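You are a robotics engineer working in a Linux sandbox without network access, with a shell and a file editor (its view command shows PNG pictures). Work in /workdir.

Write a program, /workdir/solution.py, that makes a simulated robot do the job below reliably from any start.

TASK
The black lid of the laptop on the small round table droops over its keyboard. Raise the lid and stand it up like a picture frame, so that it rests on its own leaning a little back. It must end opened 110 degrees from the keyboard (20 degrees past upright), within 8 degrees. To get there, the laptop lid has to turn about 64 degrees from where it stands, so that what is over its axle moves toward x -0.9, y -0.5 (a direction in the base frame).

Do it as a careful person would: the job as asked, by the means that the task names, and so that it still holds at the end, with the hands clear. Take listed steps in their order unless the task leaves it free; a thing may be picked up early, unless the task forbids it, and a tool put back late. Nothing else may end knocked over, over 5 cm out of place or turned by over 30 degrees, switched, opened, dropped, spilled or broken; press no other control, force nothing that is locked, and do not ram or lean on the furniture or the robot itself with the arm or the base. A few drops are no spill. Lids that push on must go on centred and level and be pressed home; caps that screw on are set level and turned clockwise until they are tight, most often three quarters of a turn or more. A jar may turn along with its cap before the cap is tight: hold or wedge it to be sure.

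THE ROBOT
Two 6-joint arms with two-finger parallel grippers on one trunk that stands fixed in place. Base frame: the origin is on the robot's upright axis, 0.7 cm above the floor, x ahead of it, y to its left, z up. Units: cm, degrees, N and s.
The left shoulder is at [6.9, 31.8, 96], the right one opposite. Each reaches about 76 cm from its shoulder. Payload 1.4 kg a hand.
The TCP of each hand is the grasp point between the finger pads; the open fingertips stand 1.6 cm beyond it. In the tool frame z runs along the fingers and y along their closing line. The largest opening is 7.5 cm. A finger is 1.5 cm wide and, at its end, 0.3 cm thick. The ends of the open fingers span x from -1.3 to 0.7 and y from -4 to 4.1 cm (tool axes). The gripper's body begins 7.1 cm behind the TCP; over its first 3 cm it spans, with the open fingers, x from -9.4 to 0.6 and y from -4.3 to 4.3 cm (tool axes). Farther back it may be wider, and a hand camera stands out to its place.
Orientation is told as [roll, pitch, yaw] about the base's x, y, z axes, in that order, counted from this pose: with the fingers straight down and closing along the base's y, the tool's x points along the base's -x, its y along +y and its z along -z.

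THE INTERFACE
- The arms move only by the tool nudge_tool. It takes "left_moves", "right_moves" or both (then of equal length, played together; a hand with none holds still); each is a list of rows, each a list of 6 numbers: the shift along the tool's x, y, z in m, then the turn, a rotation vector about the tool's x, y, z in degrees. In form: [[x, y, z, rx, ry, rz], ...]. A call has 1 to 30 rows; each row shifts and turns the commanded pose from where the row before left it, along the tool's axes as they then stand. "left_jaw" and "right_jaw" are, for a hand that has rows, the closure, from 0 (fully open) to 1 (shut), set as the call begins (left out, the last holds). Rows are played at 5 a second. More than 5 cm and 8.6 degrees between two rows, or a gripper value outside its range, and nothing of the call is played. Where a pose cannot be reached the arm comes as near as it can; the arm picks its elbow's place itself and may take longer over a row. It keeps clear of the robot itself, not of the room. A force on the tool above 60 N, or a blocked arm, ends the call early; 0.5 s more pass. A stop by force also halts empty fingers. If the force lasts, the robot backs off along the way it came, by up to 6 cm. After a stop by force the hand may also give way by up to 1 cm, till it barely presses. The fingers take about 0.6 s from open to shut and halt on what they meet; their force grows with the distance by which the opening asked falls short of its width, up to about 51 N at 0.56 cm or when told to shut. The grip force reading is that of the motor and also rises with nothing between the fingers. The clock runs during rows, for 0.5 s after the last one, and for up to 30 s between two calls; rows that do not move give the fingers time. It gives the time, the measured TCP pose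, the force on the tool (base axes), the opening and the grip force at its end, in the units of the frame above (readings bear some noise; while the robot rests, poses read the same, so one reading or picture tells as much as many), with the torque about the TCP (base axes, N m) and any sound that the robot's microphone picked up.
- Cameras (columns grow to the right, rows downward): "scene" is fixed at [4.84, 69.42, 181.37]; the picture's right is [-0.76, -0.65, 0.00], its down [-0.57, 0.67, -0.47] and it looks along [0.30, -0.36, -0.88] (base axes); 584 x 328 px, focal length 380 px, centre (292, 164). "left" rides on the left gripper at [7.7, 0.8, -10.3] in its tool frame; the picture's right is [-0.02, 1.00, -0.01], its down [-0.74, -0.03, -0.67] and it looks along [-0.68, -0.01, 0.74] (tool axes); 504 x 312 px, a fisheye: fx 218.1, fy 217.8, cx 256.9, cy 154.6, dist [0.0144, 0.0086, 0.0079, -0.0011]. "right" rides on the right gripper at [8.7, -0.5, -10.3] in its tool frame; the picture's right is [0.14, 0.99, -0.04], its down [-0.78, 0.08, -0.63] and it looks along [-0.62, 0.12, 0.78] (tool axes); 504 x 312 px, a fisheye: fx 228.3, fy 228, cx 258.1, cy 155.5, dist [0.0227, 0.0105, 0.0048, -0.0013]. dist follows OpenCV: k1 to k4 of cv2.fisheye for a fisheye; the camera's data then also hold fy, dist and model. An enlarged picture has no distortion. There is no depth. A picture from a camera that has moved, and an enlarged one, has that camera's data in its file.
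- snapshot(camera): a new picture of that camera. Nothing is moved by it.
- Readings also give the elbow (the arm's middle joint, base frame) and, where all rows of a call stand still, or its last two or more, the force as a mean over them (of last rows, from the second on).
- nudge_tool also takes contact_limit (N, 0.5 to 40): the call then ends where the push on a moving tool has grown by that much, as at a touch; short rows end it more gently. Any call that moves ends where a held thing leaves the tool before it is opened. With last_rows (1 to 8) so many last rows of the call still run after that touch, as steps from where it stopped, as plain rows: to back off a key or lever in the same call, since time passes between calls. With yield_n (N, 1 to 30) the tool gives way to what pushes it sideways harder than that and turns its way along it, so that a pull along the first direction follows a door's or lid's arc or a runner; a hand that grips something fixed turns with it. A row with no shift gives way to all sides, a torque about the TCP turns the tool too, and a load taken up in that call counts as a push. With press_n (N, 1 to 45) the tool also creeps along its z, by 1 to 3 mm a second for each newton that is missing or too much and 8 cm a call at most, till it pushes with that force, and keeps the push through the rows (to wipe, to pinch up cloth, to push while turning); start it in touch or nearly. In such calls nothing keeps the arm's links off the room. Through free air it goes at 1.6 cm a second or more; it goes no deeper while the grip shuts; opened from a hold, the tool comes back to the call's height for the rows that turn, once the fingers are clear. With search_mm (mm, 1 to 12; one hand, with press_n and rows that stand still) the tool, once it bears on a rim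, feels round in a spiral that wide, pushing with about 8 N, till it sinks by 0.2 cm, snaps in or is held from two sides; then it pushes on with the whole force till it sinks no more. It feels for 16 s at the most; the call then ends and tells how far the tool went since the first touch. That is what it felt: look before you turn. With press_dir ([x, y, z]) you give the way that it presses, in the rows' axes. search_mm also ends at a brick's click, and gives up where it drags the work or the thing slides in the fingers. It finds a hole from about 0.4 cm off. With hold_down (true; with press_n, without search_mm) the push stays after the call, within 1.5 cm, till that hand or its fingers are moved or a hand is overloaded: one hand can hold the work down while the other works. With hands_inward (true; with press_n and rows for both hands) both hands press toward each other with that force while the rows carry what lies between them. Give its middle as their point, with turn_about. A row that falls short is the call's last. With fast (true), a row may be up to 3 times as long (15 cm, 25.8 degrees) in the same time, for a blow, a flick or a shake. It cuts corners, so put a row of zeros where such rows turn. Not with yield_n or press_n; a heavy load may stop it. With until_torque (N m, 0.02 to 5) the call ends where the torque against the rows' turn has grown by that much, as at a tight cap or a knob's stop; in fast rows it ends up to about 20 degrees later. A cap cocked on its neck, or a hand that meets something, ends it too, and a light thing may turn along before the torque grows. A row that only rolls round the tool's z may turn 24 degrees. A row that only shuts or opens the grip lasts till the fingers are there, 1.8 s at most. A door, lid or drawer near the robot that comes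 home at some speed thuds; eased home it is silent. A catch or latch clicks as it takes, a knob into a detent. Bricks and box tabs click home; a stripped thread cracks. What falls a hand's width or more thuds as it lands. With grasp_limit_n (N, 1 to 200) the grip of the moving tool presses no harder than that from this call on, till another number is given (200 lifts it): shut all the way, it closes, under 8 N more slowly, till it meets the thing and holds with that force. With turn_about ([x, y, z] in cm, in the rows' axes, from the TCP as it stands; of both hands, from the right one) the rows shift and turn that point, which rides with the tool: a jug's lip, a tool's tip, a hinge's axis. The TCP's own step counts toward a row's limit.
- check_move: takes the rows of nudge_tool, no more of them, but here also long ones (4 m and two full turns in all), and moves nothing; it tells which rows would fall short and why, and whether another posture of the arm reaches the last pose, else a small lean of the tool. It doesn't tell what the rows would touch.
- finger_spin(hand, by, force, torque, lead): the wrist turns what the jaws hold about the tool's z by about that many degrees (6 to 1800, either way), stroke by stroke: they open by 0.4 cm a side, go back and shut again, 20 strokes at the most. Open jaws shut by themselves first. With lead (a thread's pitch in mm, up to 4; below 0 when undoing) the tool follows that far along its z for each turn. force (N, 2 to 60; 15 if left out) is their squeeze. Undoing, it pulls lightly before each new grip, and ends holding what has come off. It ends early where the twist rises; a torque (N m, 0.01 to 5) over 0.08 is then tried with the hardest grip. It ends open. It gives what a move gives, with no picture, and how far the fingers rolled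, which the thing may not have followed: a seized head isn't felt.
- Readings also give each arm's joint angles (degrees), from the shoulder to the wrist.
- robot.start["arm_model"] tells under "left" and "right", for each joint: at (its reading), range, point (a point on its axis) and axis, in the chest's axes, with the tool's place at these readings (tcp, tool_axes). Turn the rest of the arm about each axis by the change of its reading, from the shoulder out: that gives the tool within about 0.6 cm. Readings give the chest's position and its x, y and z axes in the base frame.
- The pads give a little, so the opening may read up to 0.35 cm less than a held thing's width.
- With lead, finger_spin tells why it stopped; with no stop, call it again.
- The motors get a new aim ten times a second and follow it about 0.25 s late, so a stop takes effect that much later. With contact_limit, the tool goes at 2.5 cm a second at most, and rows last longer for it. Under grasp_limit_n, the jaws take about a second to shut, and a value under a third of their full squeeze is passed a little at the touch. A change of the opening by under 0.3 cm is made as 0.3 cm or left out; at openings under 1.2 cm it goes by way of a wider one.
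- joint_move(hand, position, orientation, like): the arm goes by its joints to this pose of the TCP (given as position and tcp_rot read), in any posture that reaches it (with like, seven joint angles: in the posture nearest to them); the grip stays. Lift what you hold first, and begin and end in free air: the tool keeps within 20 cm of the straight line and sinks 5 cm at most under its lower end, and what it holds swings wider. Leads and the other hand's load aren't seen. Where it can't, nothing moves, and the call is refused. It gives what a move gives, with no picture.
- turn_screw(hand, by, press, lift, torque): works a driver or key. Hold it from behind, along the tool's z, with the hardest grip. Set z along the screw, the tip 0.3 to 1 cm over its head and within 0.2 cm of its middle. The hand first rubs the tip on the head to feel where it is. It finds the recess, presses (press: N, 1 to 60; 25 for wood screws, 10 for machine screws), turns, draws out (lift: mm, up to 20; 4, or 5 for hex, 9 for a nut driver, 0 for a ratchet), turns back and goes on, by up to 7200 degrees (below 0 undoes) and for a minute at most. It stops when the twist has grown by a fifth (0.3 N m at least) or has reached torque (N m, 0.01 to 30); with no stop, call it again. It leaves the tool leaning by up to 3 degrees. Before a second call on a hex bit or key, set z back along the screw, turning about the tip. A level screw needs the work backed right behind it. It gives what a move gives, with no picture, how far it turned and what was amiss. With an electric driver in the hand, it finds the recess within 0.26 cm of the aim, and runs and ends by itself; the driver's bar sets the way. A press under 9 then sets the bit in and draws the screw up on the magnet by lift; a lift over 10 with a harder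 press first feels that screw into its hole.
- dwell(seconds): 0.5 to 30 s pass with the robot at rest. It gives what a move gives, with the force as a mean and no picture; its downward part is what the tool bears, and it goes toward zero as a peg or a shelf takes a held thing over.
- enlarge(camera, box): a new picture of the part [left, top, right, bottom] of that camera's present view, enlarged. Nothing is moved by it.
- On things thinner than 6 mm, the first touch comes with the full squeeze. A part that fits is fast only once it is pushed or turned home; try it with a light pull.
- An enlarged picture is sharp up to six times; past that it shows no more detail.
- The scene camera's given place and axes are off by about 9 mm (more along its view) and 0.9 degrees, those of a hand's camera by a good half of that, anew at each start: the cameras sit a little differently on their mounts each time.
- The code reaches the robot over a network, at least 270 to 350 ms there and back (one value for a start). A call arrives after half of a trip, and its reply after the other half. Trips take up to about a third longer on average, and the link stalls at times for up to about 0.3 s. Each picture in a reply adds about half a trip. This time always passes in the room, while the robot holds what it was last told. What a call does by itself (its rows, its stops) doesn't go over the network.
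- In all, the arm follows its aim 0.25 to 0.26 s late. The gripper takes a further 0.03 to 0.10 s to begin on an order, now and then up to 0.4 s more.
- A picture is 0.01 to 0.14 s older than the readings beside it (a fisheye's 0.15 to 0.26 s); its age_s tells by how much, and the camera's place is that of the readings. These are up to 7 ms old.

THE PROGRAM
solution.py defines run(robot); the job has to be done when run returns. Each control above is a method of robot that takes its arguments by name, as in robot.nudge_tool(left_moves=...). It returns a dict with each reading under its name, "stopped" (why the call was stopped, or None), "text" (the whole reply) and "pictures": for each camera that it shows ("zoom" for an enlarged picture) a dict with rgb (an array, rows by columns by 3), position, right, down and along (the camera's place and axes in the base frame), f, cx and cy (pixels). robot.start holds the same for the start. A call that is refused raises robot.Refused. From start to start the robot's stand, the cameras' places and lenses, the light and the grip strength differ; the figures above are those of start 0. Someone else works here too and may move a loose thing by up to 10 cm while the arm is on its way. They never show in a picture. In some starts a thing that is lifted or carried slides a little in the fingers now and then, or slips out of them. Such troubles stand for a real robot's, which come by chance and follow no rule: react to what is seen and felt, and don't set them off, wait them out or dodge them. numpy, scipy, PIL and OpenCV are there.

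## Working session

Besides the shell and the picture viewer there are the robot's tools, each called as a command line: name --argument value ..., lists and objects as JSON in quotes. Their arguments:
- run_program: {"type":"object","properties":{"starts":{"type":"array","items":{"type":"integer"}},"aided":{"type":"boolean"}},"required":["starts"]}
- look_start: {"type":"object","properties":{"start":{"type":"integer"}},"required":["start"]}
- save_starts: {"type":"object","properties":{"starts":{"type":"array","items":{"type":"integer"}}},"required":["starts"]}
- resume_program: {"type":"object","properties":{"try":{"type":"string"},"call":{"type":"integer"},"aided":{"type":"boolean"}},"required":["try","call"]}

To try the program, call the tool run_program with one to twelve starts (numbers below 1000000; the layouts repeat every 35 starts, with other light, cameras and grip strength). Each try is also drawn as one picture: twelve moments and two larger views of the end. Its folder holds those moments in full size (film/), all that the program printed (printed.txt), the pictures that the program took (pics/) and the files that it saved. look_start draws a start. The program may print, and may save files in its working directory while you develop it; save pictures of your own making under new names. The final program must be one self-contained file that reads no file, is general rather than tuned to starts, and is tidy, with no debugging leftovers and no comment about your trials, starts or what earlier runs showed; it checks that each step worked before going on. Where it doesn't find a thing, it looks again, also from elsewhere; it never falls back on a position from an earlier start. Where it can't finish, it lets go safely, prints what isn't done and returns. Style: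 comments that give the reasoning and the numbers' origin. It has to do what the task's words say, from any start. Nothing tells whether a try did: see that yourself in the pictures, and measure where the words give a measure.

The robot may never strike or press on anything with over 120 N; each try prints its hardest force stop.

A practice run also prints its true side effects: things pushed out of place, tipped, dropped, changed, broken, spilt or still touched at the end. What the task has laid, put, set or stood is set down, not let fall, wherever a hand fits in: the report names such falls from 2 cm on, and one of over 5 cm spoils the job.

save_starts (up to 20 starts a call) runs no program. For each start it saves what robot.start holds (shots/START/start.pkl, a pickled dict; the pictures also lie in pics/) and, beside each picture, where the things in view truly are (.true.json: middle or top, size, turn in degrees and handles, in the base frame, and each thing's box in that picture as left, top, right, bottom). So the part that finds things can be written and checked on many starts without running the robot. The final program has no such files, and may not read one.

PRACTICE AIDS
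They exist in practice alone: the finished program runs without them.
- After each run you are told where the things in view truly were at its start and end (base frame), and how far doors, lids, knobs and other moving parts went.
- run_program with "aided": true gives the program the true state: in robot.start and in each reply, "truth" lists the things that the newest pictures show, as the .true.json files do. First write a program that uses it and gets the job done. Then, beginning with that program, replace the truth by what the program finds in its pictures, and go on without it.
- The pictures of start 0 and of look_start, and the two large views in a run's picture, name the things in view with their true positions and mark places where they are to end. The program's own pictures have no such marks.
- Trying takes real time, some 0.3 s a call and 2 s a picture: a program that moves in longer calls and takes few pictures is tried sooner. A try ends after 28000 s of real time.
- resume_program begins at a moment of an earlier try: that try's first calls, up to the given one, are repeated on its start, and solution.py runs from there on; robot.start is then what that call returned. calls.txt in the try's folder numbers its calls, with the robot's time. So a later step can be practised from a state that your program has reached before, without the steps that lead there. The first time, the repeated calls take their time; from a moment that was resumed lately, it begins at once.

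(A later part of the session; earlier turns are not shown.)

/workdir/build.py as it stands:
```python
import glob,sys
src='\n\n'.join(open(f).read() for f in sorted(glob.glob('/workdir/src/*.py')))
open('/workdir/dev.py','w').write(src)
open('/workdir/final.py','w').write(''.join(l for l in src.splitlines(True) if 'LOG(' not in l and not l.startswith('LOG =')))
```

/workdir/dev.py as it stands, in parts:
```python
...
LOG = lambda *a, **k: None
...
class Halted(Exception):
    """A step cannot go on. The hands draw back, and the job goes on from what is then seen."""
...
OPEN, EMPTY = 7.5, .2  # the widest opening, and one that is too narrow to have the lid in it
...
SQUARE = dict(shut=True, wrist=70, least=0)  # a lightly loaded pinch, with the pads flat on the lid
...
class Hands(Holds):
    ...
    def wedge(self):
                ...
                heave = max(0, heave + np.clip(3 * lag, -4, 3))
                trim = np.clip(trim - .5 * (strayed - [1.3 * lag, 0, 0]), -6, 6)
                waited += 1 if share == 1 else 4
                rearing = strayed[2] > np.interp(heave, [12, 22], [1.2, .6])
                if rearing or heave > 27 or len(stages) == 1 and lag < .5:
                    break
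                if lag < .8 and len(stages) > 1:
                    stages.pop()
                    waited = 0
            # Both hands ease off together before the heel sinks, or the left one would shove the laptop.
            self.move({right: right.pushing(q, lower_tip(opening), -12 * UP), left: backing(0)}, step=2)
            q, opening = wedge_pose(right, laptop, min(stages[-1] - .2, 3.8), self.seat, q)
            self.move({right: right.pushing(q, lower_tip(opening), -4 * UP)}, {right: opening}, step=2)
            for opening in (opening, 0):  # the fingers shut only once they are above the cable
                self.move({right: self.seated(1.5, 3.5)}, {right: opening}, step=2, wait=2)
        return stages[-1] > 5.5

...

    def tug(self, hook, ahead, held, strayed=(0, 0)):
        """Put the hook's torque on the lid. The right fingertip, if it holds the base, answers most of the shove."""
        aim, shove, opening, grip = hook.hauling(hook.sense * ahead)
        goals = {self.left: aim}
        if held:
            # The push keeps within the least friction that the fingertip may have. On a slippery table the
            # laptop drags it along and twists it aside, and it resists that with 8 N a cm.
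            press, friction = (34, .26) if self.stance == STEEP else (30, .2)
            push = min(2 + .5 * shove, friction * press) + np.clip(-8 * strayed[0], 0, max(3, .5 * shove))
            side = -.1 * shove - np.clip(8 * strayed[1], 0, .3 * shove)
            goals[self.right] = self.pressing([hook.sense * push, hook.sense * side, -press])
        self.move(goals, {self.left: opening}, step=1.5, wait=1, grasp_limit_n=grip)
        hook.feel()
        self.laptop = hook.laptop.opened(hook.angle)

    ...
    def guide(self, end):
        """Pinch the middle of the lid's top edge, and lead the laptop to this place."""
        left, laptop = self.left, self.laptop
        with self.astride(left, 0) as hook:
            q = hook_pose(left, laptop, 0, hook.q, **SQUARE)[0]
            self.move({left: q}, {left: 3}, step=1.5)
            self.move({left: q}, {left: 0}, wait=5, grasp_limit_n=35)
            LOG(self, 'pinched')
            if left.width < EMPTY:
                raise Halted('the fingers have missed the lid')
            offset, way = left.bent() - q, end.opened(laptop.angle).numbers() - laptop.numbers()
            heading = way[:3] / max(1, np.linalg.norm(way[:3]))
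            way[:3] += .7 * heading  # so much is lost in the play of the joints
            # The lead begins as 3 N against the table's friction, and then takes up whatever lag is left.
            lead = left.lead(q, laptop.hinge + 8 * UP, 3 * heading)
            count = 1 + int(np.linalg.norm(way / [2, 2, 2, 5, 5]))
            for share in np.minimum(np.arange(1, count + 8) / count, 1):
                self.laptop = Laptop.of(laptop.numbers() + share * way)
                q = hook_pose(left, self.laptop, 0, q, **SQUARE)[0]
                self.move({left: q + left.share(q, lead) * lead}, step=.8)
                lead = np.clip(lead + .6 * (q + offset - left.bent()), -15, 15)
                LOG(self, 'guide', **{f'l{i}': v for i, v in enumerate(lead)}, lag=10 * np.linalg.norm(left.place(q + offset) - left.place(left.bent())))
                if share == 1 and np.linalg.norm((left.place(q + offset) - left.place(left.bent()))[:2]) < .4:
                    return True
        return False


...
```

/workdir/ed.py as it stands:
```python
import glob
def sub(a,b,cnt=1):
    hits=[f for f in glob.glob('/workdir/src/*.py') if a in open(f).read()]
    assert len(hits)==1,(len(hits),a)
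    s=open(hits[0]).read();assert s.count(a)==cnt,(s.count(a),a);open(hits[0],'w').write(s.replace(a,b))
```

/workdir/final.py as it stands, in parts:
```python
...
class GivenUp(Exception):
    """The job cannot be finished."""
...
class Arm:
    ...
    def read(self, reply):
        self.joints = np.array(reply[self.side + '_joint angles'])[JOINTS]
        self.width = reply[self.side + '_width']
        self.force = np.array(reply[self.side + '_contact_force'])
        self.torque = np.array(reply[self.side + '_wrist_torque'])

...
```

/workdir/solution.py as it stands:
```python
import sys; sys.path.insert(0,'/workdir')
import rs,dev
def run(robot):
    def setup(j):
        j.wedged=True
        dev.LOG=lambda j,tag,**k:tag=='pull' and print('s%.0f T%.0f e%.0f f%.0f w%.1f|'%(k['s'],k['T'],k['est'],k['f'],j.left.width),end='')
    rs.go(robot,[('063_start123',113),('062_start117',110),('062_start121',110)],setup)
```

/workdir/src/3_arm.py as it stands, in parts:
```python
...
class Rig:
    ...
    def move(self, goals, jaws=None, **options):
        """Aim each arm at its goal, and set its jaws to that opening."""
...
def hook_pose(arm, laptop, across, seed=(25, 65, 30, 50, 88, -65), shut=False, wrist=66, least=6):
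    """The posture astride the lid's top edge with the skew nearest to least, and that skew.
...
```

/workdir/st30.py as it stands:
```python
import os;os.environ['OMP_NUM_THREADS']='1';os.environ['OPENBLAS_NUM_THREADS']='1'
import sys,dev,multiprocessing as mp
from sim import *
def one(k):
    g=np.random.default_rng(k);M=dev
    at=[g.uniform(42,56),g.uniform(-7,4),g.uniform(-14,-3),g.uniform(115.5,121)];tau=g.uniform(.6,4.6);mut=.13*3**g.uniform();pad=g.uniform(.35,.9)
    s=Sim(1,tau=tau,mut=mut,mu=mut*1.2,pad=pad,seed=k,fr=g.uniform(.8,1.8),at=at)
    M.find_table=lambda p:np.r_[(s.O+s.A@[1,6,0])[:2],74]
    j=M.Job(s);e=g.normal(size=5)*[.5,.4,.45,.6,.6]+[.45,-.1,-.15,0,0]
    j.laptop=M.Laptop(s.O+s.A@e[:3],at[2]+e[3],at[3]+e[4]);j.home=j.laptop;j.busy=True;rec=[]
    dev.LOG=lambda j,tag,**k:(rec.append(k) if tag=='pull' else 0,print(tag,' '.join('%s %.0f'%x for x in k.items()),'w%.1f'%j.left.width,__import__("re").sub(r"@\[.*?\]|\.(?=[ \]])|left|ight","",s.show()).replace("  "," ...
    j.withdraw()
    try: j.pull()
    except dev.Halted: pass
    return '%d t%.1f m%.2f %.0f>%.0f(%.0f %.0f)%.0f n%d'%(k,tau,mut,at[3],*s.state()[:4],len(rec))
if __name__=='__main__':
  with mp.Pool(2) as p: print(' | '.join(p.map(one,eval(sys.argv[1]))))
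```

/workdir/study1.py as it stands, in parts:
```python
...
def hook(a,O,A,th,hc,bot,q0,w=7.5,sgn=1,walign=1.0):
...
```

```bash
cd /workdir && cat > /tmp/e.py <<'EOF'
from ed import sub
sub("""            q = hook_pose(left, laptop, 0, hook.q, **SQUARE)[0]
            self.move({left: q}, {left: 3}, step=1.5)
            self.move({left: q}, {left: 0}, wait=5, grasp_limit_n=35)
            LOG(self, 'pinched')
            if left.width < EMPTY:
                raise Halted('the fingers have missed the lid')
""","""            q = self.pinch(hook)
""")
sub("""    def tug(self, hook,""","""    def pinch(self, hook):
        \"\"\"Shut the fingers squarely on the lid that they are astride; gives that posture.\"\"\"
        arm = hook.arm
        q = hook_pose(arm, hook.laptop, hook.across, hook.q, **SQUARE)[0]
        self.move({arm: q}, {arm: 3}, step=1.5)
        self.move({arm: q}, {arm: 0}, wait=5, grasp_limit_n=35)
        LOG(self, 'pinched')
        if arm.width < EMPTY:
            raise Halted('the fingers have missed the lid')
        return q

    def tug(self, hook,""")
sub("""            waited = 0
            while True:
                hook.shut |=""","""            waited = 0
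            if hook.shut:
                self.pinch(hook)
            while True:
                hook.shut |=""")
EOF
PYTHONPATH=. python /tmp/e.py && python build.py && python st30.py "range(12)"
```

```text
0 t3.9 m0.35 116>113(-0 -0)-1 n15 | 1 t1.8 m0.21 121>108(-0 -0)-0 n9 | 2 t3.0 m0.29 116>111(-0 0)-0 n11 | 3 t1.0 m0.21 119>111(0 0)0 n7 | 4 t3.0 m0.20 116>116(2 0)-1 n10 | 5 t0.8 m0.20 117>110(0 0)-0 n8 | 6 t4.5 m0.26 118>117(4 0)-4 n13 | 7 t1.8 m0.34 117>110(-0 -0)-0 n8 | 8 t4.1 m0.20 120>114(0 0)-0 n14 | 9 t3.5 m0.36 120>120(-0 -0)-0 n2 | 10 t2.7 m0.15 116>117(4 0)-4 n10 | 11 t1.2 m0.36 116>108(0 0)0 n14
```

resume_program --try "063_start123" --call 113 --aided true

```text
start 123: the program ran to its end; ended at 295 s after 46 calls; force stops 0; side effects: none; picture: runs/070_start123/film.png
truly, at the start (base frame, cm): laptop lid middle [62.4, -5.1, 84.7], turned to 45.7 degrees (shut 0.0, open 130.0); parts carton middle [52.1, 27.0, 79.5], turned 127.0 degrees; parts box lid middle [56.8, 18.0, 79.5], turned 113.0 degrees; small parts box middle [56.8, 18.0, 77.2], turned 113.0 degrees; small screwdriver middle [32.4, -9.4, 75.5], turned 133.0 degrees; adapter lead middle [61.8, -26.6, 75.1]; laptop cable plug middle [61.1, -20.6, 75.6], turned 170.0 degrees; small screwdriver middle [31.4, 4.1, 75.5], turned -118.0 degrees; usb adapter middle [66.4, -29.5, 71.8], turned 11.0 degrees; water bottle middle [72.8, 18.4, 88.4], turned 113.0 degrees; bottle cap middle [72.8, 18.4, 103.3], turned 113.0 degrees; usb cable middle [72.8, -17.0, 75.5]; laptop middle [66.4, -5.8, 75.6], turned 170.0 degrees
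truly, at the end (base frame, cm): laptop lid middle [53.7, -2.0, 86.4], turned to 113.6 degrees (shut 0.0, open 130.0); bottle cap middle [72.8, 18.4, 103.3], turned 113.0 degrees; laptop cable plug middle [63.0, -20.6, 75.6], turned 165.0 degrees; adapter lead middle [63.1, -26.7, 74.9]; usb cable middle [75.3, -18.8, 75.1]; laptop middle [69.6, -6.4, 75.6], turned 165.0 degrees; usb adapter middle [67.0, -29.8, 71.1], turned 0.0 degrees; water bottle middle [72.8, 18.4, 88.4], turned 113.0 degrees; parts box lid middle [56.8, 18.0, 79.5], turned 113.0 degrees; usb plug middle [83.5, -7.4, 75.2], turned 76.0 degrees
truly, parts that move: laptop lid turns from 0 (shut) to 130 (open) degrees: 45.7 at the start, 45.7 to 127.4 on the way, 113.6 at the end; laptop power key slides from 0 (shut) to 1 (open) mm: -0 at the start, -0 to -0 on the way, -0 at the end
s-1 T0 e121 f-0 w0.6|s-1 T2 e119 f-1 w0.6|s1 T4 e118 f-1 w0.6|s2 T8 e117 f-3 w0.6|s3 T12 e115 f-2 w0.5|s5 T14 e115 f-3 w0.5|s5 T17 e115 f-2 w0.5|s5 T21 e114 f-2 w0.6|s6 T23 e113 f-3 w0.6|s6 T25 e113 f-2 w0.6|s6 T28 e113 f-3 w0.6|s6 T30 e112 f-4 w0.6|063_start123 113.6(2.6 -0.3 0.7)-6 cable 2.8 -1.3 -0.4 plug at 28.5 1.5 -1.1 86
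```

resume_program --try "062_start121" --call 110 --aided true

```text
start 121: the program ran to its end; ended at 294 s after 46 calls; force stops 0; side effects: none; picture: runs/071_start121/film.png
truly, at the start (base frame, cm): laptop lid middle [63.4, -2.0, 84.5], turned to 61.0 degrees (shut 0.0, open 130.0); parts carton middle [55.9, 29.8, 78.0], turned 131.0 degrees; parts box lid middle [58.1, 19.6, 77.7], turned 104.0 degrees; small parts box middle [58.1, 19.6, 75.4], turned 104.0 degrees; small screwdriver middle [38.1, 11.0, 73.7], turned -33.0 degrees; small screwdriver middle [38.0, -2.8, 73.7], turned 144.0 degrees; adapter lead middle [65.8, -23.9, 73.3]; laptop power key middle [63.7, 10.4, 74.6], slid to -0.0 (shut 0.0, open 0.1); usb adapter middle [70.4, -26.6, 70.1], turned 14.0 degrees; water bottle middle [75.8, 18.2, 86.6], turned 66.0 degrees; bottle cap middle [75.8, 18.2, 101.5], turned 66.0 degrees; usb cable middle [76.7, -14.4, 73.7]; laptop middle [69.8, -2.9, 73.8], turned 171.0 degrees
truly, at the end (base frame, cm): laptop lid middle [53.8, -0.5, 84.7], turned to 112.4 degrees (shut 0.0, open 130.0); bottle cap middle [75.8, 18.2, 101.5], turned 66.0 degrees; laptop cable plug middle [65.0, -17.9, 73.8], turned 172.0 degrees; adapter lead middle [65.8, -23.9, 73.3]; usb cable middle [76.7, -14.4, 73.7]; usb adapter middle [70.4, -26.6, 70.1], turned 14.0 degrees; laptop middle [69.8, -2.9, 73.8], turned 172.0 degrees; parts box lid middle [58.1, 19.6, 77.7], turned 104.0 degrees; usb plug middle [83.8, -1.7, 73.5], turned 81.0 degrees; water bottle middle [75.8, 18.2, 86.6], turned 66.0 degrees; laptop power key middle [63.7, 10.4, 74.6], slid to -0.0 (shut 0.0, open 0.1); small parts box middle [58.1, 19.6, 75.4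], turned 104.0 degrees; parts carton middle [55.9, 29.8, 78.0], turned 131.0 degrees
truly, parts that move: laptop lid turns from 0 (shut) to 130 (open) degrees: 61 at the start, 61 to 119.4 on the way, 112.4 at the end; laptop power key slides from 0 (shut) to 1 (open) mm: -0 at the start, -0 to -0 on the way, -0 at the end
s2 T0 e118 f0 w0.7|s2 T5 e117 f1 w0.8|s2 T10 e117 f1 w0.8|s2 T15 e117 f0 w0.8|s3 T19 e116 f0 w0.7|s3 T24 e116 f0 w0.6|s3 T28 e115 f-0 w0.6|s3 T32 e114 f0 w0.5|s4 T35 e114 f0 w0.5|s4 T38 e114 f0 w0.5|s4 T41 e113 f0 w0.5|s4 T43 e112 f0 w0.6|062_start121 112.4(-0.3 -0.1 1.2)-0 cable 0.0 0.0 0.0 plug at 25.2 3.4 -1.0 90
```

```bash
cd /workdir && cat > /tmp/e.py <<'EOF'
from ed import sub
sub("""            raise GivenUp('the laptop does not go where it is led')""","""            raise GivenUp('the lid stays open too far' if over else 'the laptop does not go back to its place')""")
EOF
PYTHONPATH=. python /tmp/e.py && python build.py && cat src/2_see.py && cat > tidy.py <<'EOF'
import ast,re,collections
s=open('final.py').read();t=ast.parse(s)
use=collections.Counter()
for n in ast.walk(t):
    if isinstance(n,ast.Name) and isinstance(n.ctx,ast.Load): use[n.id]+=1
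    if isinstance(n,ast.Attribute) and isinstance(n.ctx,ast.Load): use[n.attr]+=1
for n in ast.walk(t):
    nm=None
    if isinstance(n,(ast.FunctionDef,ast.ClassDef)): nm=n.name
    elif isinstance(n,ast.Name) and isinstance(n.ctx,ast.Store): nm=n.id
    elif isinstance(n,ast.Attribute) and isinstance(n.ctx,ast.Store): nm=n.attr
    elif isinstance(n,ast.alias): nm=n.asname or n.name
    if nm and not use[nm] and nm not in('_','__init__','run'): print('unused',nm)
for f in ast.walk(t):
    if isinstance(f,ast.FunctionDef):
        loads={n.id for n in ast.walk(f) if isinstance(n,ast.Name) and isinstance(n.ctx,ast.Load)}
        for nm in {n.id for n in ast.walk(f) if isinstance(n,ast.Name) and isinstance(n.ctx,ast.Store)}|{a.arg for a in f.args.args}:
            if nm not in loads and nm not in('_','self'): print('local unused',f.name,nm)
print('lines',s.count('\n'),'longest',max(map(len,s.splitlines())),[l for l in s.splitlines() if re.search(r'LOG|truth|open\(|pickle|trial|\bruns?\b.*show|start \d',l)])
EOF
python tidy.py
```

```text
# ------------------------------------------------------------------------------------------- seeing

# A usual table height serves to aim the first look only; the fit of the outline finds the true one.
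TABLE_RADIUS, USUAL_TABLE_HEIGHT = 31., 74.
SIZE = 520  # pixels a side of a straightened picture
CHANCE = .3  # the share of a wrongly placed outline that clutter may happen to support

# How far a camera may truly be from its data: turn, shift, and the bloom of light parts in pixels.
# The scene camera's figures are the stated ones per axis; a hand's include the play of its arm.
SCENE_DOUBT, HAND_DOUBT = np.repeat([[.5, .6, .3], [2.5, .7, .3]], [3, 3, 1], axis=1)

Fit = namedtuple('Fit', 'score laptop slips shares')


def colours(picture, points):
    """The picture's colours at a 2-D array of points of the room; NaN where it does not show them."""
    axes = np.array([picture[name] for name in ('right', 'down', 'along')])
    x, y, z = np.moveaxis((points - picture['position']) @ axes.T, -1, 0)
    scale = 1 / np.maximum(z, 1e-3)
    if picture.get('model') == 'fisheye':
        aside = np.arctan2(np.hypot(x, y), z)
        scale = aside * np.polyval([*picture['dist'][::-1], 1], aside ** 2) / (np.hypot(x, y) + 1e-9)
    columns = picture['cx'] - .5 + picture['f'] * scale * x
    rows = picture['cy'] - .5 + picture.get('fy', picture['f']) * scale * y
    return cv2.remap(np.float32(picture['rgb']), np.float32(columns), np.float32(rows), cv2.INTER_LINEAR,
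                     borderValue=(np.nan,) * 3)


def find_table(pictures):
    """The middle of the round table within reach: the circle most often orange inside and not outside."""
    x, y = np.mgrid[TABLE_RADIUS + 9:90:2, -70:70:2].reshape(2, -1, 1)  # any nearer, it would cut the trunk
    around = np.radians(np.arange(0, 360, 6))

    def orange(picture, radius):
        ring = np.broadcast_arrays(x + radius * np.cos(around), y + radius * np.sin(around), USUAL_TABLE_HEIGHT)
        red, green, blue = np.moveaxis(colours(picture, np.stack(ring, -1)), -1, 0) + 30
        # Red over green tells it from yellow. Up to .15 is grey under a warm light.
        return np.maximum(np.minimum((red - blue) / (red + blue), 2.5 * (red - green) / (red + green)), .15)

    steps = np.array([orange(picture, TABLE_RADIUS - 3) - orange(picture, TABLE_RADIUS + 3) for picture in pictures])
    best = np.nansum(np.interp(steps, [-.25, -.1, .1, .25], [-1, 0, 0, 1]), axis=(0, 2)).argmax()
    return np.r_[x[best], y[best], USUAL_TABLE_HEIGHT]


def box_edges(box):
    """Points 1 cm apart on a box's long edges, short of its rounded corners, and the edges' directions."""
    points, tangents = [], []
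    for axis in np.flatnonzero(box[1] - box[0] > 3):
        for corner in ((0, 0), (0, 1), (1, 0), (1, 1)):
            for place in np.arange(box[0, axis] + 1.3, box[1, axis] - 1.2):
                points.append(np.insert(np.delete(box, axis, 1)[corner, (0, 1)], axis, place))
                tangents.append(np.eye(3)[axis])
    return np.array([points, tangents])


LID_EDGES, BASE_EDGES = box_edges(LID), np.hstack([box_edges(BASE), box_edges(KEYS)[:, ::2]])


def edges(angle):
    return np.hstack([LID_EDGES @ lid_axes(angle), BASE_EDGES])


def outline(angle, eye):
    """The edge points that part black from light as seen from the eye, and the way to the light side.

    The lid, the keys and the sides of the base are black; the deck and the table are light.
    """
    def covered(box, spots, axes=np.eye(3)):
        depths = (box[:, None] - axes @ eye) / ((spots - eye) @ axes.T + 1e-9)
        return depths.min(axis=0).max(axis=1) <= depths.max(axis=0).min(axis=1)

    def black(spots):
        base = covered(BASE, spots) & ~covered(DECK, spots)
        return base | covered(KEYS, spots) | covered(LID, spots, lid_axes(angle))

    points, tangents = edges(angle)
    sides = unit(np.cross(tangents, points - eye))
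    a, b, c, d = (black(points + step * sides) for step in (-.5, -.02, .02, .5))
    shown = np.flatnonzero((a == b) & (b != c) & (c == d))  # strips under 0.5 cm are lost in the blur
    return shown, points[shown], (sides * np.where(a, 1, -1)[:, None])[shown]


class View:
    """A picture, straightened about the laptop, in which its outline is sought.

    A slip is the error of the camera's data, in the order of the doubts above. A hand's camera turns
    about the TCP, whose place is known better than its direction.
    """

    def __init__(self, picture, target, pivot, slip, doubt):
        self.position, self.pivot, self.slip, self.doubt = np.array(picture['position']), pivot, slip, doubt
        along = target - self.position
        right = np.cross(along, UP)
        self.axes = unit(np.array([right, np.cross(along, right), along]))
        self.focal = max(225, 4 * np.linalg.norm(along))  # the cameras resolve about 4 pixels a cm
        y, x = (np.mgrid[:SIZE, :SIZE] - SIZE / 2) / self.focal
        rgb = colours(picture, self.position + np.dstack([x, y, 1 - (x * x + y * y) / 4]) @ self.axes)
        self.rgb = rgb  # LOG(
        self.red, _, blue = np.moveaxis(cv2.GaussianBlur(rgb, (0, 0), .8), -1, 0)
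        # Orange counts as light, so that the table stands out from the lid even in its shadow.
        self.light = np.log(np.minimum(self.red + np.maximum(0, self.red - blue - 15), 400) + 20)
        down, right = np.nan_to_num(np.gradient(self.light))
        slope = np.hypot(down, right) + 1e-6
        maps = [np.clip(((right * np.cos(way) + down * np.sin(way)) / slope - .8) / .15, 0, 1)
                * np.clip((slope - .02) / .1, 0, 1) for way in np.arange(16) * np.pi / 8]
        # For each of 16 directions: is there an edge facing that way within two or three pixels?
        self.maps = np.array([cv2.blur(cv2.dilate(cv2.blur(m, (3, 3)), np.ones((3, 3))), (3, 3)) for m in maps])

    def project(self, points, slip):
        turned = (points - self.pivot - slip[3:6]) @ Rotation.from_rotvec(slip[:3], degrees=True).as_matrix()
        rays = unit((turned + self.pivot - self.position) @ self.axes.T)
        return SIZE / 2 + 2 * self.focal * rays[..., :2] / (1 + rays[..., 2:])

    def draw(self, laptop, slip):
        shown, points, sides = outline(laptop.angle, laptop.local(self.position))
        spots, beside = (self.project(laptop.world(p), slip) for p in (points, points + .1 * sides))
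        return shown, spots, unit(beside - spots)

    def scores(self, spots, normals):
        facing = np.round(np.arctan2(normals[:, 1], normals[:, 0]) * 8 / np.pi).astype(int) % 16
        spots = np.clip(spots + .5, 0, SIZE - 1).astype(int)
        return (self.maps[facing, spots[..., 1], spots[..., 0]] - CHANCE).sum(axis=1)

    def guesses(self, near, swing, angles):
        """The three best, distinct placings within 15 cm of the one given and within swing of its yaw."""
        shifts = np.mgrid[-15:15.1:1.2, -15:15.1:1.2, :1].reshape(3, -1).T
        found, best = [], []
        for yaw in near.yaw + np.arange(-swing, swing + 1, 4):
            for angle in angles:
                laptop = Laptop(near.hinge, yaw, angle)
                shown, _, normals = (values[::2] for values in self.draw(laptop, self.slip))
                spots = self.project(laptop.world(edges(angle)[0, shown]) + shifts[:, None], self.slip)
                scores = self.scores(spots, normals)
                found.append([scores.max(), *(near.hinge + shifts[scores.argmax()]), yaw, angle])
        for guess in np.array(sorted(found, reverse=True))[:, 1:]:
            if len(best) < 3 and all(np.any(np.abs(guess - other) > [4, 4, 4, 9, 13]) for other in best):
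                best.append(guess)
        return [Laptop.of(guess) for guess in best]

    def match(self, laptop, slip, reach, roam):
        """The picture's edge within reach (pixels) of each outline point, with a weight for its contrast."""
        shown, spots, normals = self.draw(laptop, slip)
        if roam:  # the camera's turn moves the outline as a whole
            most = self.focal * np.radians(3 * self.doubt[0]) + 6
            shifts = np.mgrid[-most:most:2, -most:most:2].reshape(2, -1).T
            spots += shifts[self.scores(spots + shifts[:, None], normals).argmax()]
        steps = np.arange(-reach - 1.5, reach + 1.6, .25)
        lines = np.float32(spots[:, None] + steps[:, None] * normals[:, None])
        profiles = (cv2.remap(image, lines, None, cv2.INTER_CUBIC) for image in (self.light, self.red))
        light, red = (np.nan_to_num(profile[:, 8:] - profile[:, :-8]) for profile in profiles)
        # The logarithm picks the right edge but draws it to the dark side, so the last rounds go by red.
        at = (light * np.exp(-.5 * (steps[4:-4] / reach) ** 2) if reach > 3 else red).argmax(axis=1)
        offsets, contrast = steps[4 + at], light[np.arange(len(at)), at]
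        weights = np.clip((contrast - .06) / .2, 0, 1) * (np.abs(offsets) < reach)
        return shown, spots + offsets[:, None] * normals, normals, weights

    def misses(self, laptop, slip, match):
        shown, found, normals, _ = match
        spots = self.project(laptop.world(edges(laptop.angle)[0, shown]), slip)
        return np.sum((spots - found) * normals, axis=1) - slip[6]


def settle(views, guess, height, height_doubt):
    """Fit the laptop and the cameras' slips to the edges in all the views, in ever narrower rounds."""
    state = np.concatenate([guess.numbers()] + [view.slip for view in views])
    expected = np.r_[state[:2], height, state[3:]]
    doubt = np.concatenate([[10, 10, height_doubt, 20, 20]] + [view.doubt for view in views])

    def misses(x):
        return [view.misses(Laptop.of(x), slip, match)
                for view, slip, match in zip(views, x[5:].reshape(-1, 7), matches)]

    def errors(x):
        return np.concatenate([(x - expected) / doubt] + [match[3] * off / (1 + (4 * off / reach) ** 2) ** .3
                                                          for match, off in zip(matches, misses(x))])

    for reach in (8, 6, 4, 2.5, 2):
        matches = [view.match(Laptop.of(state), slip, reach, roam=reach == 8)
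                   for view, slip in zip(views, state[5:].reshape(-1, 7))]
        state = least_squares(errors, state, method='lm', ftol=1e-3).x
    support = [match[3] * np.exp(-off ** 2) for match, off in zip(matches, misses(state))]
    return Fit((np.concatenate(support) - CHANCE).sum(), Laptop.of(state), state[5:].reshape(-1, 7),
               [points.mean() for points in support])


def locate(views, near, swing, angles, height_doubt):
    """Each view proposes placings; the one that all the views together support best wins."""
    height = near.hinge[2]
    guesses = [settle([view], guess, height, min(1, height_doubt)).laptop
               for view in views for guess in view.guesses(near, swing, angles)]
    return max((settle(views, guess, height, height_doubt) for guess in [near] + guesses), key=lambda fit: fit.score)
lines 1181 longest 128 []
```

```bash
cd /workdir && cp -r src src_v9 && cp final.py final_v3.py && cp final.py solution.py && python -c "import solution; print('ok')" && awk 'length>120' solution.py | wc -l
```

```text
ok
8
```

run_program --starts '[133,134,135,136,137,138,139,140,141,142,143,144]'

```text
start 133: the program ran to its end; ended at 397 s after 217 calls; force stops 0; side effects: none; picture: runs/072_start133/film.png
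truly, at the start (base frame, cm): laptop lid middle [57.8, -9.6, 84.5], turned to 55.0 degrees (shut 0.0, open 130.0); parts carton middle [56.3, 23.0, 78.5], turned 100.0 degrees; adapter lead middle [56.2, -31.3, 73.8]; laptop cable plug middle [56.2, -25.2, 74.3], turned 164.0 degrees; parts box lid middle [55.8, 13.1, 78.2], turned 107.0 degrees; small parts box middle [55.8, 13.1, 75.9], turned 107.0 degrees; usb adapter middle [60.4, -34.7, 70.6], turned 5.0 degrees; small screwdriver middle [33.3, -9.6, 74.2], turned 44.0 degrees; small screwdriver middle [33.4, 6.5, 74.2], turned -76.0 degrees; laptop middle [63.1, -11.1, 74.3], turned 164.0 degrees; usb cable middle [69.8, -21.5, 74.0]; water bottle middle [69.5, 10.9, 87.1], turned 68.0 degrees; bottle cap middle [69.5, 10.9, 102.0], turned 68.0 degrees
truly, at the end (base frame, cm): laptop lid middle [45.1, -5.4, 85.6], turned to 107.4 degrees (shut 0.0, open 130.0); bottle cap middle [69.5, 10.9, 102.0], turned 68.0 degrees; adapter lead middle [53.5, -29.9, 74.4]; laptop cable plug middle [53.6, -23.5, 74.3], turned 166.0 degrees; water bottle middle [69.5, 10.9, 87.1], turned 68.0 degrees; parts box lid middle [55.8, 13.1, 78.2], turned 107.0 degrees; usb adapter middle [57.4, -34.8, 72.3], turned 29.0 degrees; laptop power key middle [55.2, 4.8, 75.1], slid to -0.0 (shut 0.0, open 0.1)
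truly, parts that move: laptop lid turns from 0 (shut) to 130 (open) degrees: 55 at the start, 54.6 to 107.9 on the way, 107.4 at the end; laptop power key slides from 0 (shut) to 1 (open) mm: -0 at the start, -0 to -0 on the way, -0 at the end
Done: the lid stands at 108 degrees.

start 134: the program ran to its end; ended at 400 s after 214 calls; force stops 0; side effects: none; picture: runs/072_start134/film.png
truly, at the start (base frame, cm): laptop lid middle [59.6, -1.2, 85.4], turned to 55.0 degrees (shut 0.0, open 130.0); parts carton middle [49.3, 29.5, 78.9], turned 125.0 degrees; parts box lid middle [53.1, 21.1, 79.1], turned 117.0 degrees; small parts box middle [53.1, 21.1, 76.9], turned 117.0 degrees; small screwdriver middle [29.5, 14.1, 75.2], turned -64.0 degrees; adapter lead middle [61.6, -22.9, 74.8]; small screwdriver middle [31.2, -8.0, 75.2], turned 71.0 degrees; water bottle middle [68.0, 19.5, 88.1], turned 95.0 degrees; bottle cap middle [68.0, 19.5, 102.9], turned 95.0 degrees; laptop middle [65.0, -1.8, 75.2], turned 173.0 degrees; usb cable middle [75.4, -11.1, 74.8]
truly, at the end (base frame, cm): laptop lid middle [47.1, -0.2, 86.3], turned to 109.9 degrees (shut 0.0, open 130.0); bottle cap middle [68.0, 19.5, 102.9], turned 95.0 degrees; adapter lead middle [59.8, -22.8, 75.0]; laptop cable plug middle [59.2, -16.5, 75.3], turned 176.0 degrees; water bottle middle [68.0, 19.5, 88.1], turned 95.0 degrees; parts box lid middle [53.1, 21.1, 79.1], turned 117.0 degrees; usb adapter middle [63.4, -26.6, 71.4], turned 11.0 degrees; laptop power key middle [55.6, 11.6, 76.1], slid to -0.0 (shut 0.0, open 0.1)
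truly, parts that move: laptop lid turns from 0 (shut) to 130 (open) degrees: 55 at the start, 54.6 to 110 on the way, 109.9 at the end; laptop power key slides from 0 (shut) to 1 (open) mm: -0 at the start, -0 to -0 on the way, -0 at the end
Done: the lid stands at 111 degrees.

start 135: the program ran to its end; ended at 300 s after 167 calls; force stops 0; side effects: none; picture: runs/072_start135/film.png
truly, at the start (base frame, cm): laptop lid middle [57.7, 1.2, 86.8], turned to 65.0 degrees (shut 0.0, open 130.0); parts box lid middle [53.6, 23.4, 79.6], turned 90.0 degrees; small parts box middle [53.6, 23.4, 77.4], turned 90.0 degrees; small screwdriver middle [32.3, 16.0, 75.7], turned -72.0 degrees; parts carton middle [60.7, 31.5, 79.8], turned 158.0 degrees; adapter lead middle [60.0, -20.9, 75.3]; water bottle middle [65.4, 20.8, 88.6], turned 91.0 degrees; small screwdriver middle [32.8, -5.0, 75.7], turned 73.0 degrees; bottle cap middle [65.4, 20.8, 103.4], turned 91.0 degrees; laptop middle [64.7, -0.1, 75.7], turned 169.0 degrees; usb cable middle [72.9, -9.4, 75.4]
truly, at the end (base frame, cm): laptop lid middle [46.2, 2.4, 86.9], turned to 108.5 degrees (shut 0.0, open 130.0); bottle cap middle [65.4, 20.8, 103.4], turned 91.0 degrees; adapter lead middle [58.0, -20.4, 75.5]; laptop cable plug middle [57.8, -14.0, 75.8], turned 176.0 degrees; water bottle middle [65.4, 20.8, 88.6], turned 91.0 degrees; parts box lid middle [53.6, 23.4, 79.6], turned 90.0 degrees; usb adapter middle [60.8, -25.0, 71.9], turned 6.0 degrees
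truly, parts that move: laptop lid turns from 0 (shut) to 130 (open) degrees: 65 at the start, 64.2 to 108.6 on the way, 108.5 at the end; laptop power key slides from 0 (shut) to 1 (open) mm: -0 at the start, -0 to -0 on the way, -0 at the end
Done: the lid stands at 109 degrees.

start 136: the program ran to its end; ended at 319 s after 169 calls; force stops 0; side effects: none; picture: runs/072_start136/film.png
truly, at the start (base frame, cm): laptop lid middle [62.8, -8.9, 84.8], turned to 55.0 degrees (shut 0.0, open 130.0); parts carton middle [59.2, 24.6, 78.5], turned 74.0 degrees; small screwdriver middle [35.7, -10.9, 74.5], turned 131.0 degrees; adapter lead middle [60.8, -30.6, 74.1]; laptop cable plug middle [60.9, -24.5, 74.6], turned 163.0 degrees; small screwdriver middle [34.0, 10.4, 74.5], turned -31.0 degrees; parts box lid middle [61.4, 14.1, 78.5], turned 88.0 degrees; small parts box middle [61.4, 14.1, 76.2], turned 88.0 degrees; laptop middle [68.0, -10.5, 74.6], turned 163.0 degrees; water bottle middle [72.9, 11.9, 87.4], turned 114.0 degrees; usb cable middle [74.6, -22.3, 74.2]; bottle cap middle [72.9, 11.9, 102.3], turned 114.0 degrees
truly, at the end (base frame, cm): laptop lid middle [50.2, -5.4, 85.5], turned to 111.8 degrees (shut 0.0, open 130.0); bottle cap middle [72.9, 11.9, 102.3], turned 114.0 degrees; adapter lead middle [59.1, -30.0, 74.4]; laptop cable plug middle [59.7, -23.6, 74.6], turned 166.0 degrees; water bottle middle [72.9, 11.9, 87.4], turned 114.0 degrees; parts box lid middle [61.4, 14.1, 78.5], turned 88.0 degrees; usb adapter middle [61.9, -34.6, 70.9], turned 1.0 degrees
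truly, parts that move: laptop lid turns from 0 (shut) to 130 (open) degrees: 55 at the start, 54.7 to 111.8 on the way, 111.8 at the end; laptop power key slides from 0 (shut) to 1 (open) mm: -0 at the start, -0 to -0 on the way, -0 at the end
Done: the lid stands at 113 degrees.

start 137: the program ran to its end; ended at 205 s after 110 calls; force stops 0; side effects: none; picture: runs/072_start137/film.png
truly, at the start (base frame, cm): laptop lid middle [59.1, 3.9, 84.4], turned to 52.1 degrees (shut 0.0, open 130.0); parts box lid middle [51.9, 26.4, 78.4], turned 85.0 degrees; parts carton middle [52.6, 36.0, 78.6], turned 108.0 degrees; small parts box middle [51.9, 26.4, 76.2], turned 85.0 degrees; small screwdriver middle [33.0, 11.9, 74.5], turned -44.0 degrees; adapter lead middle [60.1, -17.8, 74.1]; water bottle middle [68.6, 25.7, 87.4], turned 54.0 degrees; bottle cap middle [68.6, 25.7, 102.2], turned 54.0 degrees; usb adapter middle [64.8, -20.5, 70.8], turned 14.0 degrees; small screwdriver middle [32.2, -2.7, 74.5], turned 91.0 degrees; usb cable middle [69.2, -9.2, 74.6]; laptop middle [64.1, 3.2, 74.5], turned 172.0 degrees; supplies carton middle [25.2, -62.4, 61.4], turned 94.0 degrees
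truly, at the end (base frame, cm): laptop lid middle [48.4, 5.5, 85.6], turned to 110.0 degrees (shut 0.0, open 130.0); bottle cap middle [68.6, 25.7, 102.2], turned 54.0 degrees; laptop cable plug middle [59.2, -11.7, 74.6], turned 172.0 degrees; adapter lead middle [60.0, -17.8, 74.0]; water bottle middle [68.6, 25.7, 87.4], turned 54.0 degrees; parts box lid middle [51.9, 26.4, 78.4], turned 85.0 degrees; usb cable middle [69.0, -9.2, 74.5]; usb adapter middle [64.5, -20.7, 70.6], turned 13.0 degrees
truly, parts that move: laptop lid turns from 0 (shut) to 130 (open) degrees: 52.1 at the start, 51.7 to 110 on the way, 110 at the end
Done: the lid stands at 111 degrees.

start 138: the program ran to its end; ended at 442 s after 253 calls; force stops 0; side effects: none; picture: runs/072_start138/film.png
truly, at the start (base frame, cm): laptop lid middle [66.0, -1.6, 84.7], turned to 45.7 degrees (shut 0.0, open 130.0); small screwdriver middle [35.2, 12.5, 75.6], turned -90.0 degrees; parts box lid middle [59.4, 20.5, 79.5], turned 109.0 degrees; small parts box middle [59.4, 20.5, 77.2], turned 109.0 degrees; parts carton middle [63.4, 30.3, 79.5], turned 158.0 degrees; adapter lead middle [65.5, -23.1, 75.1]; small screwdriver middle [37.2, 3.3, 75.6], turned 129.0 degrees; water bottle middle [73.4, 24.1, 88.4], turned 53.0 degrees; bottle cap middle [73.4, 24.1, 103.3], turned 53.0 degrees; laptop middle [70.0, -2.3, 75.6], turned 170.0 degrees
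truly, at the end (base frame, cm): laptop lid middle [51.7, 0.1, 86.9], turned to 107.0 degrees (shut 0.0, open 130.0); bottle cap middle [73.4, 24.1, 103.3], turned 53.0 degrees; laptop cable plug middle [63.0, -16.5, 75.6], turned 175.0 degrees; adapter lead middle [63.5, -22.8, 75.3]; parts box lid middle [59.4, 20.5, 79.5], turned 109.0 degrees; water bottle middle [73.4, 24.1, 88.4], turned 53.0 degrees
truly, parts that move: laptop lid turns from 0 (shut) to 130 (open) degrees: 45.7 at the start, 45.4 to 107.3 on the way, 107 at the end; laptop power key slides from 0 (shut) to 1 (open) mm: -0 at the start, -0 to -0 on the way, -0 at the end
Done: the lid stands at 108 degrees.

start 139: the program ran to its end; ended at 483 s after 258 calls; force stops 0; side effects: none; picture: runs/072_start139/film.png
truly, at the start (base frame, cm): laptop lid middle [65.5, 0.5, 83.4], turned to 48.7 degrees (shut 0.0, open 130.0); parts carton middle [52.3, 31.9, 77.6], turned 138.0 degrees; small screwdriver middle [34.5, 15.8, 73.8], turned -51.0 degrees; parts box lid middle [59.6, 24.8, 77.8], turned 77.0 degrees; small parts box middle [59.6, 24.8, 75.5], turned 77.0 degrees; small screwdriver middle [39.2, -4.4, 73.8], turned 128.0 degrees; adapter lead middle [65.8, -21.1, 73.5]; water bottle middle [72.7, 22.0, 86.7], turned 105.0 degrees; bottle cap middle [72.7, 22.0, 101.6], turned 105.0 degrees
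truly, at the end (base frame, cm): laptop lid middle [52.0, 2.5, 85.3], turned to 105.1 degrees (shut 0.0, open 130.0); bottle cap middle [72.7, 22.0, 101.6], turned 105.0 degrees; adapter lead middle [63.2, -20.4, 73.8]; laptop cable plug middle [63.0, -14.0, 73.9], turned 175.0 degrees; water bottle middle [72.7, 22.0, 86.7], turned 105.0 degrees; parts box lid middle [59.6, 24.8, 77.8], turned 77.0 degrees; usb adapter middle [66.0, -25.4, 70.4], turned 12.0 degrees; laptop power key middle [59.9, 14.2, 74.7], slid to -0.0 (shut 0.0, open 0.1)
truly, parts that move: laptop lid turns from 0 (shut) to 130 (open) degrees: 48.7 at the start, 48.3 to 105.3 on the way, 105.1 at the end; laptop power key slides from 0 (shut) to 1 (open) mm: -0 at the start, -0 to -0 on the way, -0 at the end
Done: the lid stands at 106 degrees.

start 140: the program ran to its end; ended at 238 s after 146 calls; force stops 0; side effects: none; picture: runs/072_start140/film.png
truly, at the start (base frame, cm): laptop lid middle [54.3, 36.7, 83.3], turned to 46.4 degrees (shut 0.0, open 130.0); parts carton middle [35.3, 61.0, 78.2], turned 170.0 degrees; parts box lid middle [34.1, 50.2, 78.0], turned 127.0 degrees; small parts box middle [34.1, 50.2, 75.7], turned 127.0 degrees; water bottle middle [49.2, 60.5, 86.9], turned 95.0 degrees; bottle cap middle [49.2, 60.5, 101.8], turned 95.0 degrees; small screwdriver middle [23.1, 29.1, 74.0], turned -65.0 degrees; supplies carton middle [66.2, -37.1, 60.9], turned 131.0 degrees
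truly, at the end (base frame, cm): laptop lid middle [43.4, 30.9, 85.0], turned to 112.3 degrees (shut 0.0, open 130.0); bottle cap middle [49.2, 60.5, 101.8], turned 95.0 degrees; parts box lid middle [34.1, 50.2, 78.0], turned 127.0 degrees; water bottle middle [49.2, 60.5, 86.9], turned 95.0 degrees; laptop cable plug middle [62.6, 23.5, 74.1], turned -152.0 degrees; adapter lead middle [67.1, 19.4, 73.7]
truly, parts that move: laptop lid turns from 0 (shut) to 130 (open) degrees: 46.4 at the start, 45.5 to 120.1 on the way, 112.3 at the end; laptop power key slides from 0 (shut) to 1 (open) mm: -0 at the start, -0 to -0 on the way, -0 at the end
Done: the lid stands at 112 degrees.

start 141: the program ran to its end; ended at 194 s after 103 calls; force stops 0; side effects: none; picture: runs/072_start141/film.png
truly, at the start (base frame, cm): laptop lid middle [59.5, -9.8, 85.4], turned to 62.9 degrees (shut 0.0, open 130.0); parts carton middle [59.4, 22.8, 78.1], turned 93.0 degrees; laptop cable plug middle [59.5, -25.8, 74.5], turned 165.0 degrees; adapter lead middle [59.6, -31.9, 74.0]; parts box lid middle [57.4, 12.2, 78.3], turned 99.0 degrees; small parts box middle [57.4, 12.2, 76.1], turned 99.0 degrees; small screwdriver middle [33.9, 4.4, 74.4], turned -121.0 degrees; small screwdriver middle [32.5, -1.7, 74.4], turned 71.0 degrees; laptop middle [66.1, -11.6, 74.4], turned 165.0 degrees; usb cable middle [72.5, -22.5, 74.2]; water bottle middle [72.9, 11.6, 87.3], turned 109.0 degrees; bottle cap middle [72.9, 11.6, 102.1], turned 109.0 degrees
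truly, at the end (base frame, cm): laptop lid middle [50.8, -6.9, 85.2], turned to 114.1 degrees (shut 0.0, open 130.0); bottle cap middle [72.9, 11.6, 102.1], turned 109.0 degrees; laptop cable plug middle [59.4, -25.9, 74.5], turned 162.0 degrees; adapter lead middle [59.4, -32.0, 74.0]; parts box lid middle [57.4, 12.2, 78.3], turned 99.0 degrees; water bottle middle [72.9, 11.6, 87.3], turned 109.0 degrees; small parts box middle [57.4, 12.2, 76.1], turned 99.0 degrees
truly, parts that move: laptop lid turns from 0 (shut) to 130 (open) degrees: 62.9 at the start, 62.7 to 114.1 on the way, 114.1 at the end
Done: the lid stands at 113 degrees.

start 142: the program ran to its end; ended at 200 s after 104 calls; force stops 0; side effects: none; picture: runs/072_start142/film.png
truly, at the start (base frame, cm): laptop lid middle [55.1, -2.6, 86.1], turned to 62.3 degrees (shut 0.0, open 130.0); parts carton middle [52.1, 30.3, 79.6], turned 106.0 degrees; parts box lid middle [52.8, 19.7, 79.1], turned 96.0 degrees; small parts box middle [52.8, 19.7, 76.8], turned 96.0 degrees; adapter lead middle [55.3, -24.7, 74.7]; small screwdriver middle [30.2, 12.9, 75.2], turned -124.0 degrees; usb adapter middle [59.6, -27.9, 71.5], turned 7.0 degrees; small screwdriver middle [32.6, -3.1, 75.2], turned 127.0 degrees; water bottle middle [68.9, 19.3, 88.0], turned 139.0 degrees; bottle cap middle [68.9, 19.3, 102.9], turned 139.0 degrees; usb cable middle [67.7, -16.5, 75.0]; laptop middle [61.6, -4.3, 75.2], turned 165.0 degrees
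truly, at the end (base frame, cm): laptop lid middle [47.9, -1.8, 86.5], turned to 107.9 degrees (shut 0.0, open 130.0); bottle cap middle [68.9, 19.3, 102.9], turned 139.0 degrees; laptop cable plug middle [57.2, -19.5, 75.2], turned 168.0 degrees; adapter lead middle [57.8, -25.4, 74.1]; water bottle middle [68.9, 19.3, 88.0], turned 139.0 degrees; parts box lid middle [52.8, 19.7, 79.1], turned 96.0 degrees; laptop power key middle [57.7, 8.8, 76.0], slid to -0.0 (shut 0.0, open 0.1)
truly, parts that move: laptop lid turns from 0 (shut) to 130 (open) degrees: 62.3 at the start, 62 to 107.9 on the way, 107.9 at the end; laptop power key slides from 0 (shut) to 1 (open) mm: -0 at the start, -0 to -0 on the way, -0 at the end
Done: the lid stands at 109 degrees.

start 143: the program ran to its end; ended at 210 s after 110 calls; force stops 0; side effects: none; picture: runs/072_start143/film.png
truly, at the start (base frame, cm): laptop lid middle [58.7, -4.1, 85.5], turned to 60.4 degrees (shut 0.0, open 130.0); parts carton middle [57.6, 28.2, 78.8], turned 101.0 degrees; parts box lid middle [56.1, 18.8, 78.7], turned 89.0 degrees; adapter lead middle [58.3, -26.2, 74.3]; small parts box middle [56.1, 18.8, 76.4], turned 89.0 degrees; laptop cable plug middle [58.2, -20.1, 74.8], turned 164.0 degrees; small screwdriver middle [34.7, -2.1, 74.8], turned 104.0 degrees; small screwdriver middle [27.8, 4.3, 74.8], turned -59.0 degrees; water bottle middle [71.2, 16.3, 87.6], turned 93.0 degrees; usb cable middle [69.6, -17.1, 74.9]; bottle cap middle [71.2, 16.3, 102.5], turned 93.0 degrees; laptop middle [64.9, -5.9, 74.8], turned 164.0 degrees
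truly, at the end (base frame, cm): laptop lid middle [48.2, -1.1, 85.6], turned to 113.8 degrees (shut 0.0, open 130.0); bottle cap middle [71.2, 16.3, 102.5], turned 93.0 degrees; laptop cable plug middle [57.2, -19.8, 74.8], turned 164.0 degrees; adapter lead middle [57.3, -26.0, 74.4]; usb adapter middle [61.5, -29.8, 71.4], turned 14.0 degrees; parts box lid middle [56.1, 18.8, 78.7], turned 89.0 degrees; usb cable middle [69.2, -17.3, 74.8]; water bottle middle [71.2, 16.3, 87.6], turned 93.0 degrees
truly, parts that move: laptop lid turns from 0 (shut) to 130 (open) degrees: 60.4 at the start, 60 to 113.8 on the way, 113.8 at the end
Done: the lid stands at 114 degrees.

start 144: the program ran to its end; ended at 220 s after 113 calls; force stops 0; side effects: none; picture: runs/072_start144/film.png
truly, at the start (base frame, cm): laptop lid middle [61.3, -0.5, 83.5], turned to 49.4 degrees (shut 0.0, open 130.0); parts carton middle [54.3, 31.7, 77.9], turned 108.0 degrees; parts box lid middle [54.0, 21.9, 77.9], turned 94.0 degrees; small parts box middle [54.0, 21.9, 75.6], turned 94.0 degrees; small screwdriver middle [32.3, 10.9, 73.9], turned -91.0 degrees; adapter lead middle [61.9, -22.1, 73.5]; water bottle middle [67.9, 21.8, 86.8], turned 90.0 degrees; small screwdriver middle [34.9, 2.6, 73.9], turned 77.0 degrees; bottle cap middle [67.9, 21.8, 101.7], turned 90.0 degrees; usb cable middle [72.6, -12.2, 73.9]; laptop middle [65.8, -1.2, 74.0], turned 172.0 degrees
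truly, at the end (base frame, cm): laptop lid middle [48.9, 2.1, 84.9], turned to 112.1 degrees (shut 0.0, open 130.0); bottle cap middle [67.9, 21.8, 101.7], turned 90.0 degrees; adapter lead middle [60.1, -21.8, 73.8]; laptop cable plug middle [59.3, -15.6, 74.0], turned 169.0 degrees; water bottle middle [67.9, 21.8, 86.8], turned 90.0 degrees; usb adapter middle [64.8, -25.5, 71.0], turned 28.0 degrees; parts box lid middle [54.0, 21.9, 77.9], turned 94.0 degrees; usb cable middle [72.1, -12.5, 73.8]
truly, parts that move: laptop lid turns from 0 (shut) to 130 (open) degrees: 49.4 at the start, 49.1 to 112.1 on the way, 112.1 at the end
Done: the lid stands at 113 degrees.
```

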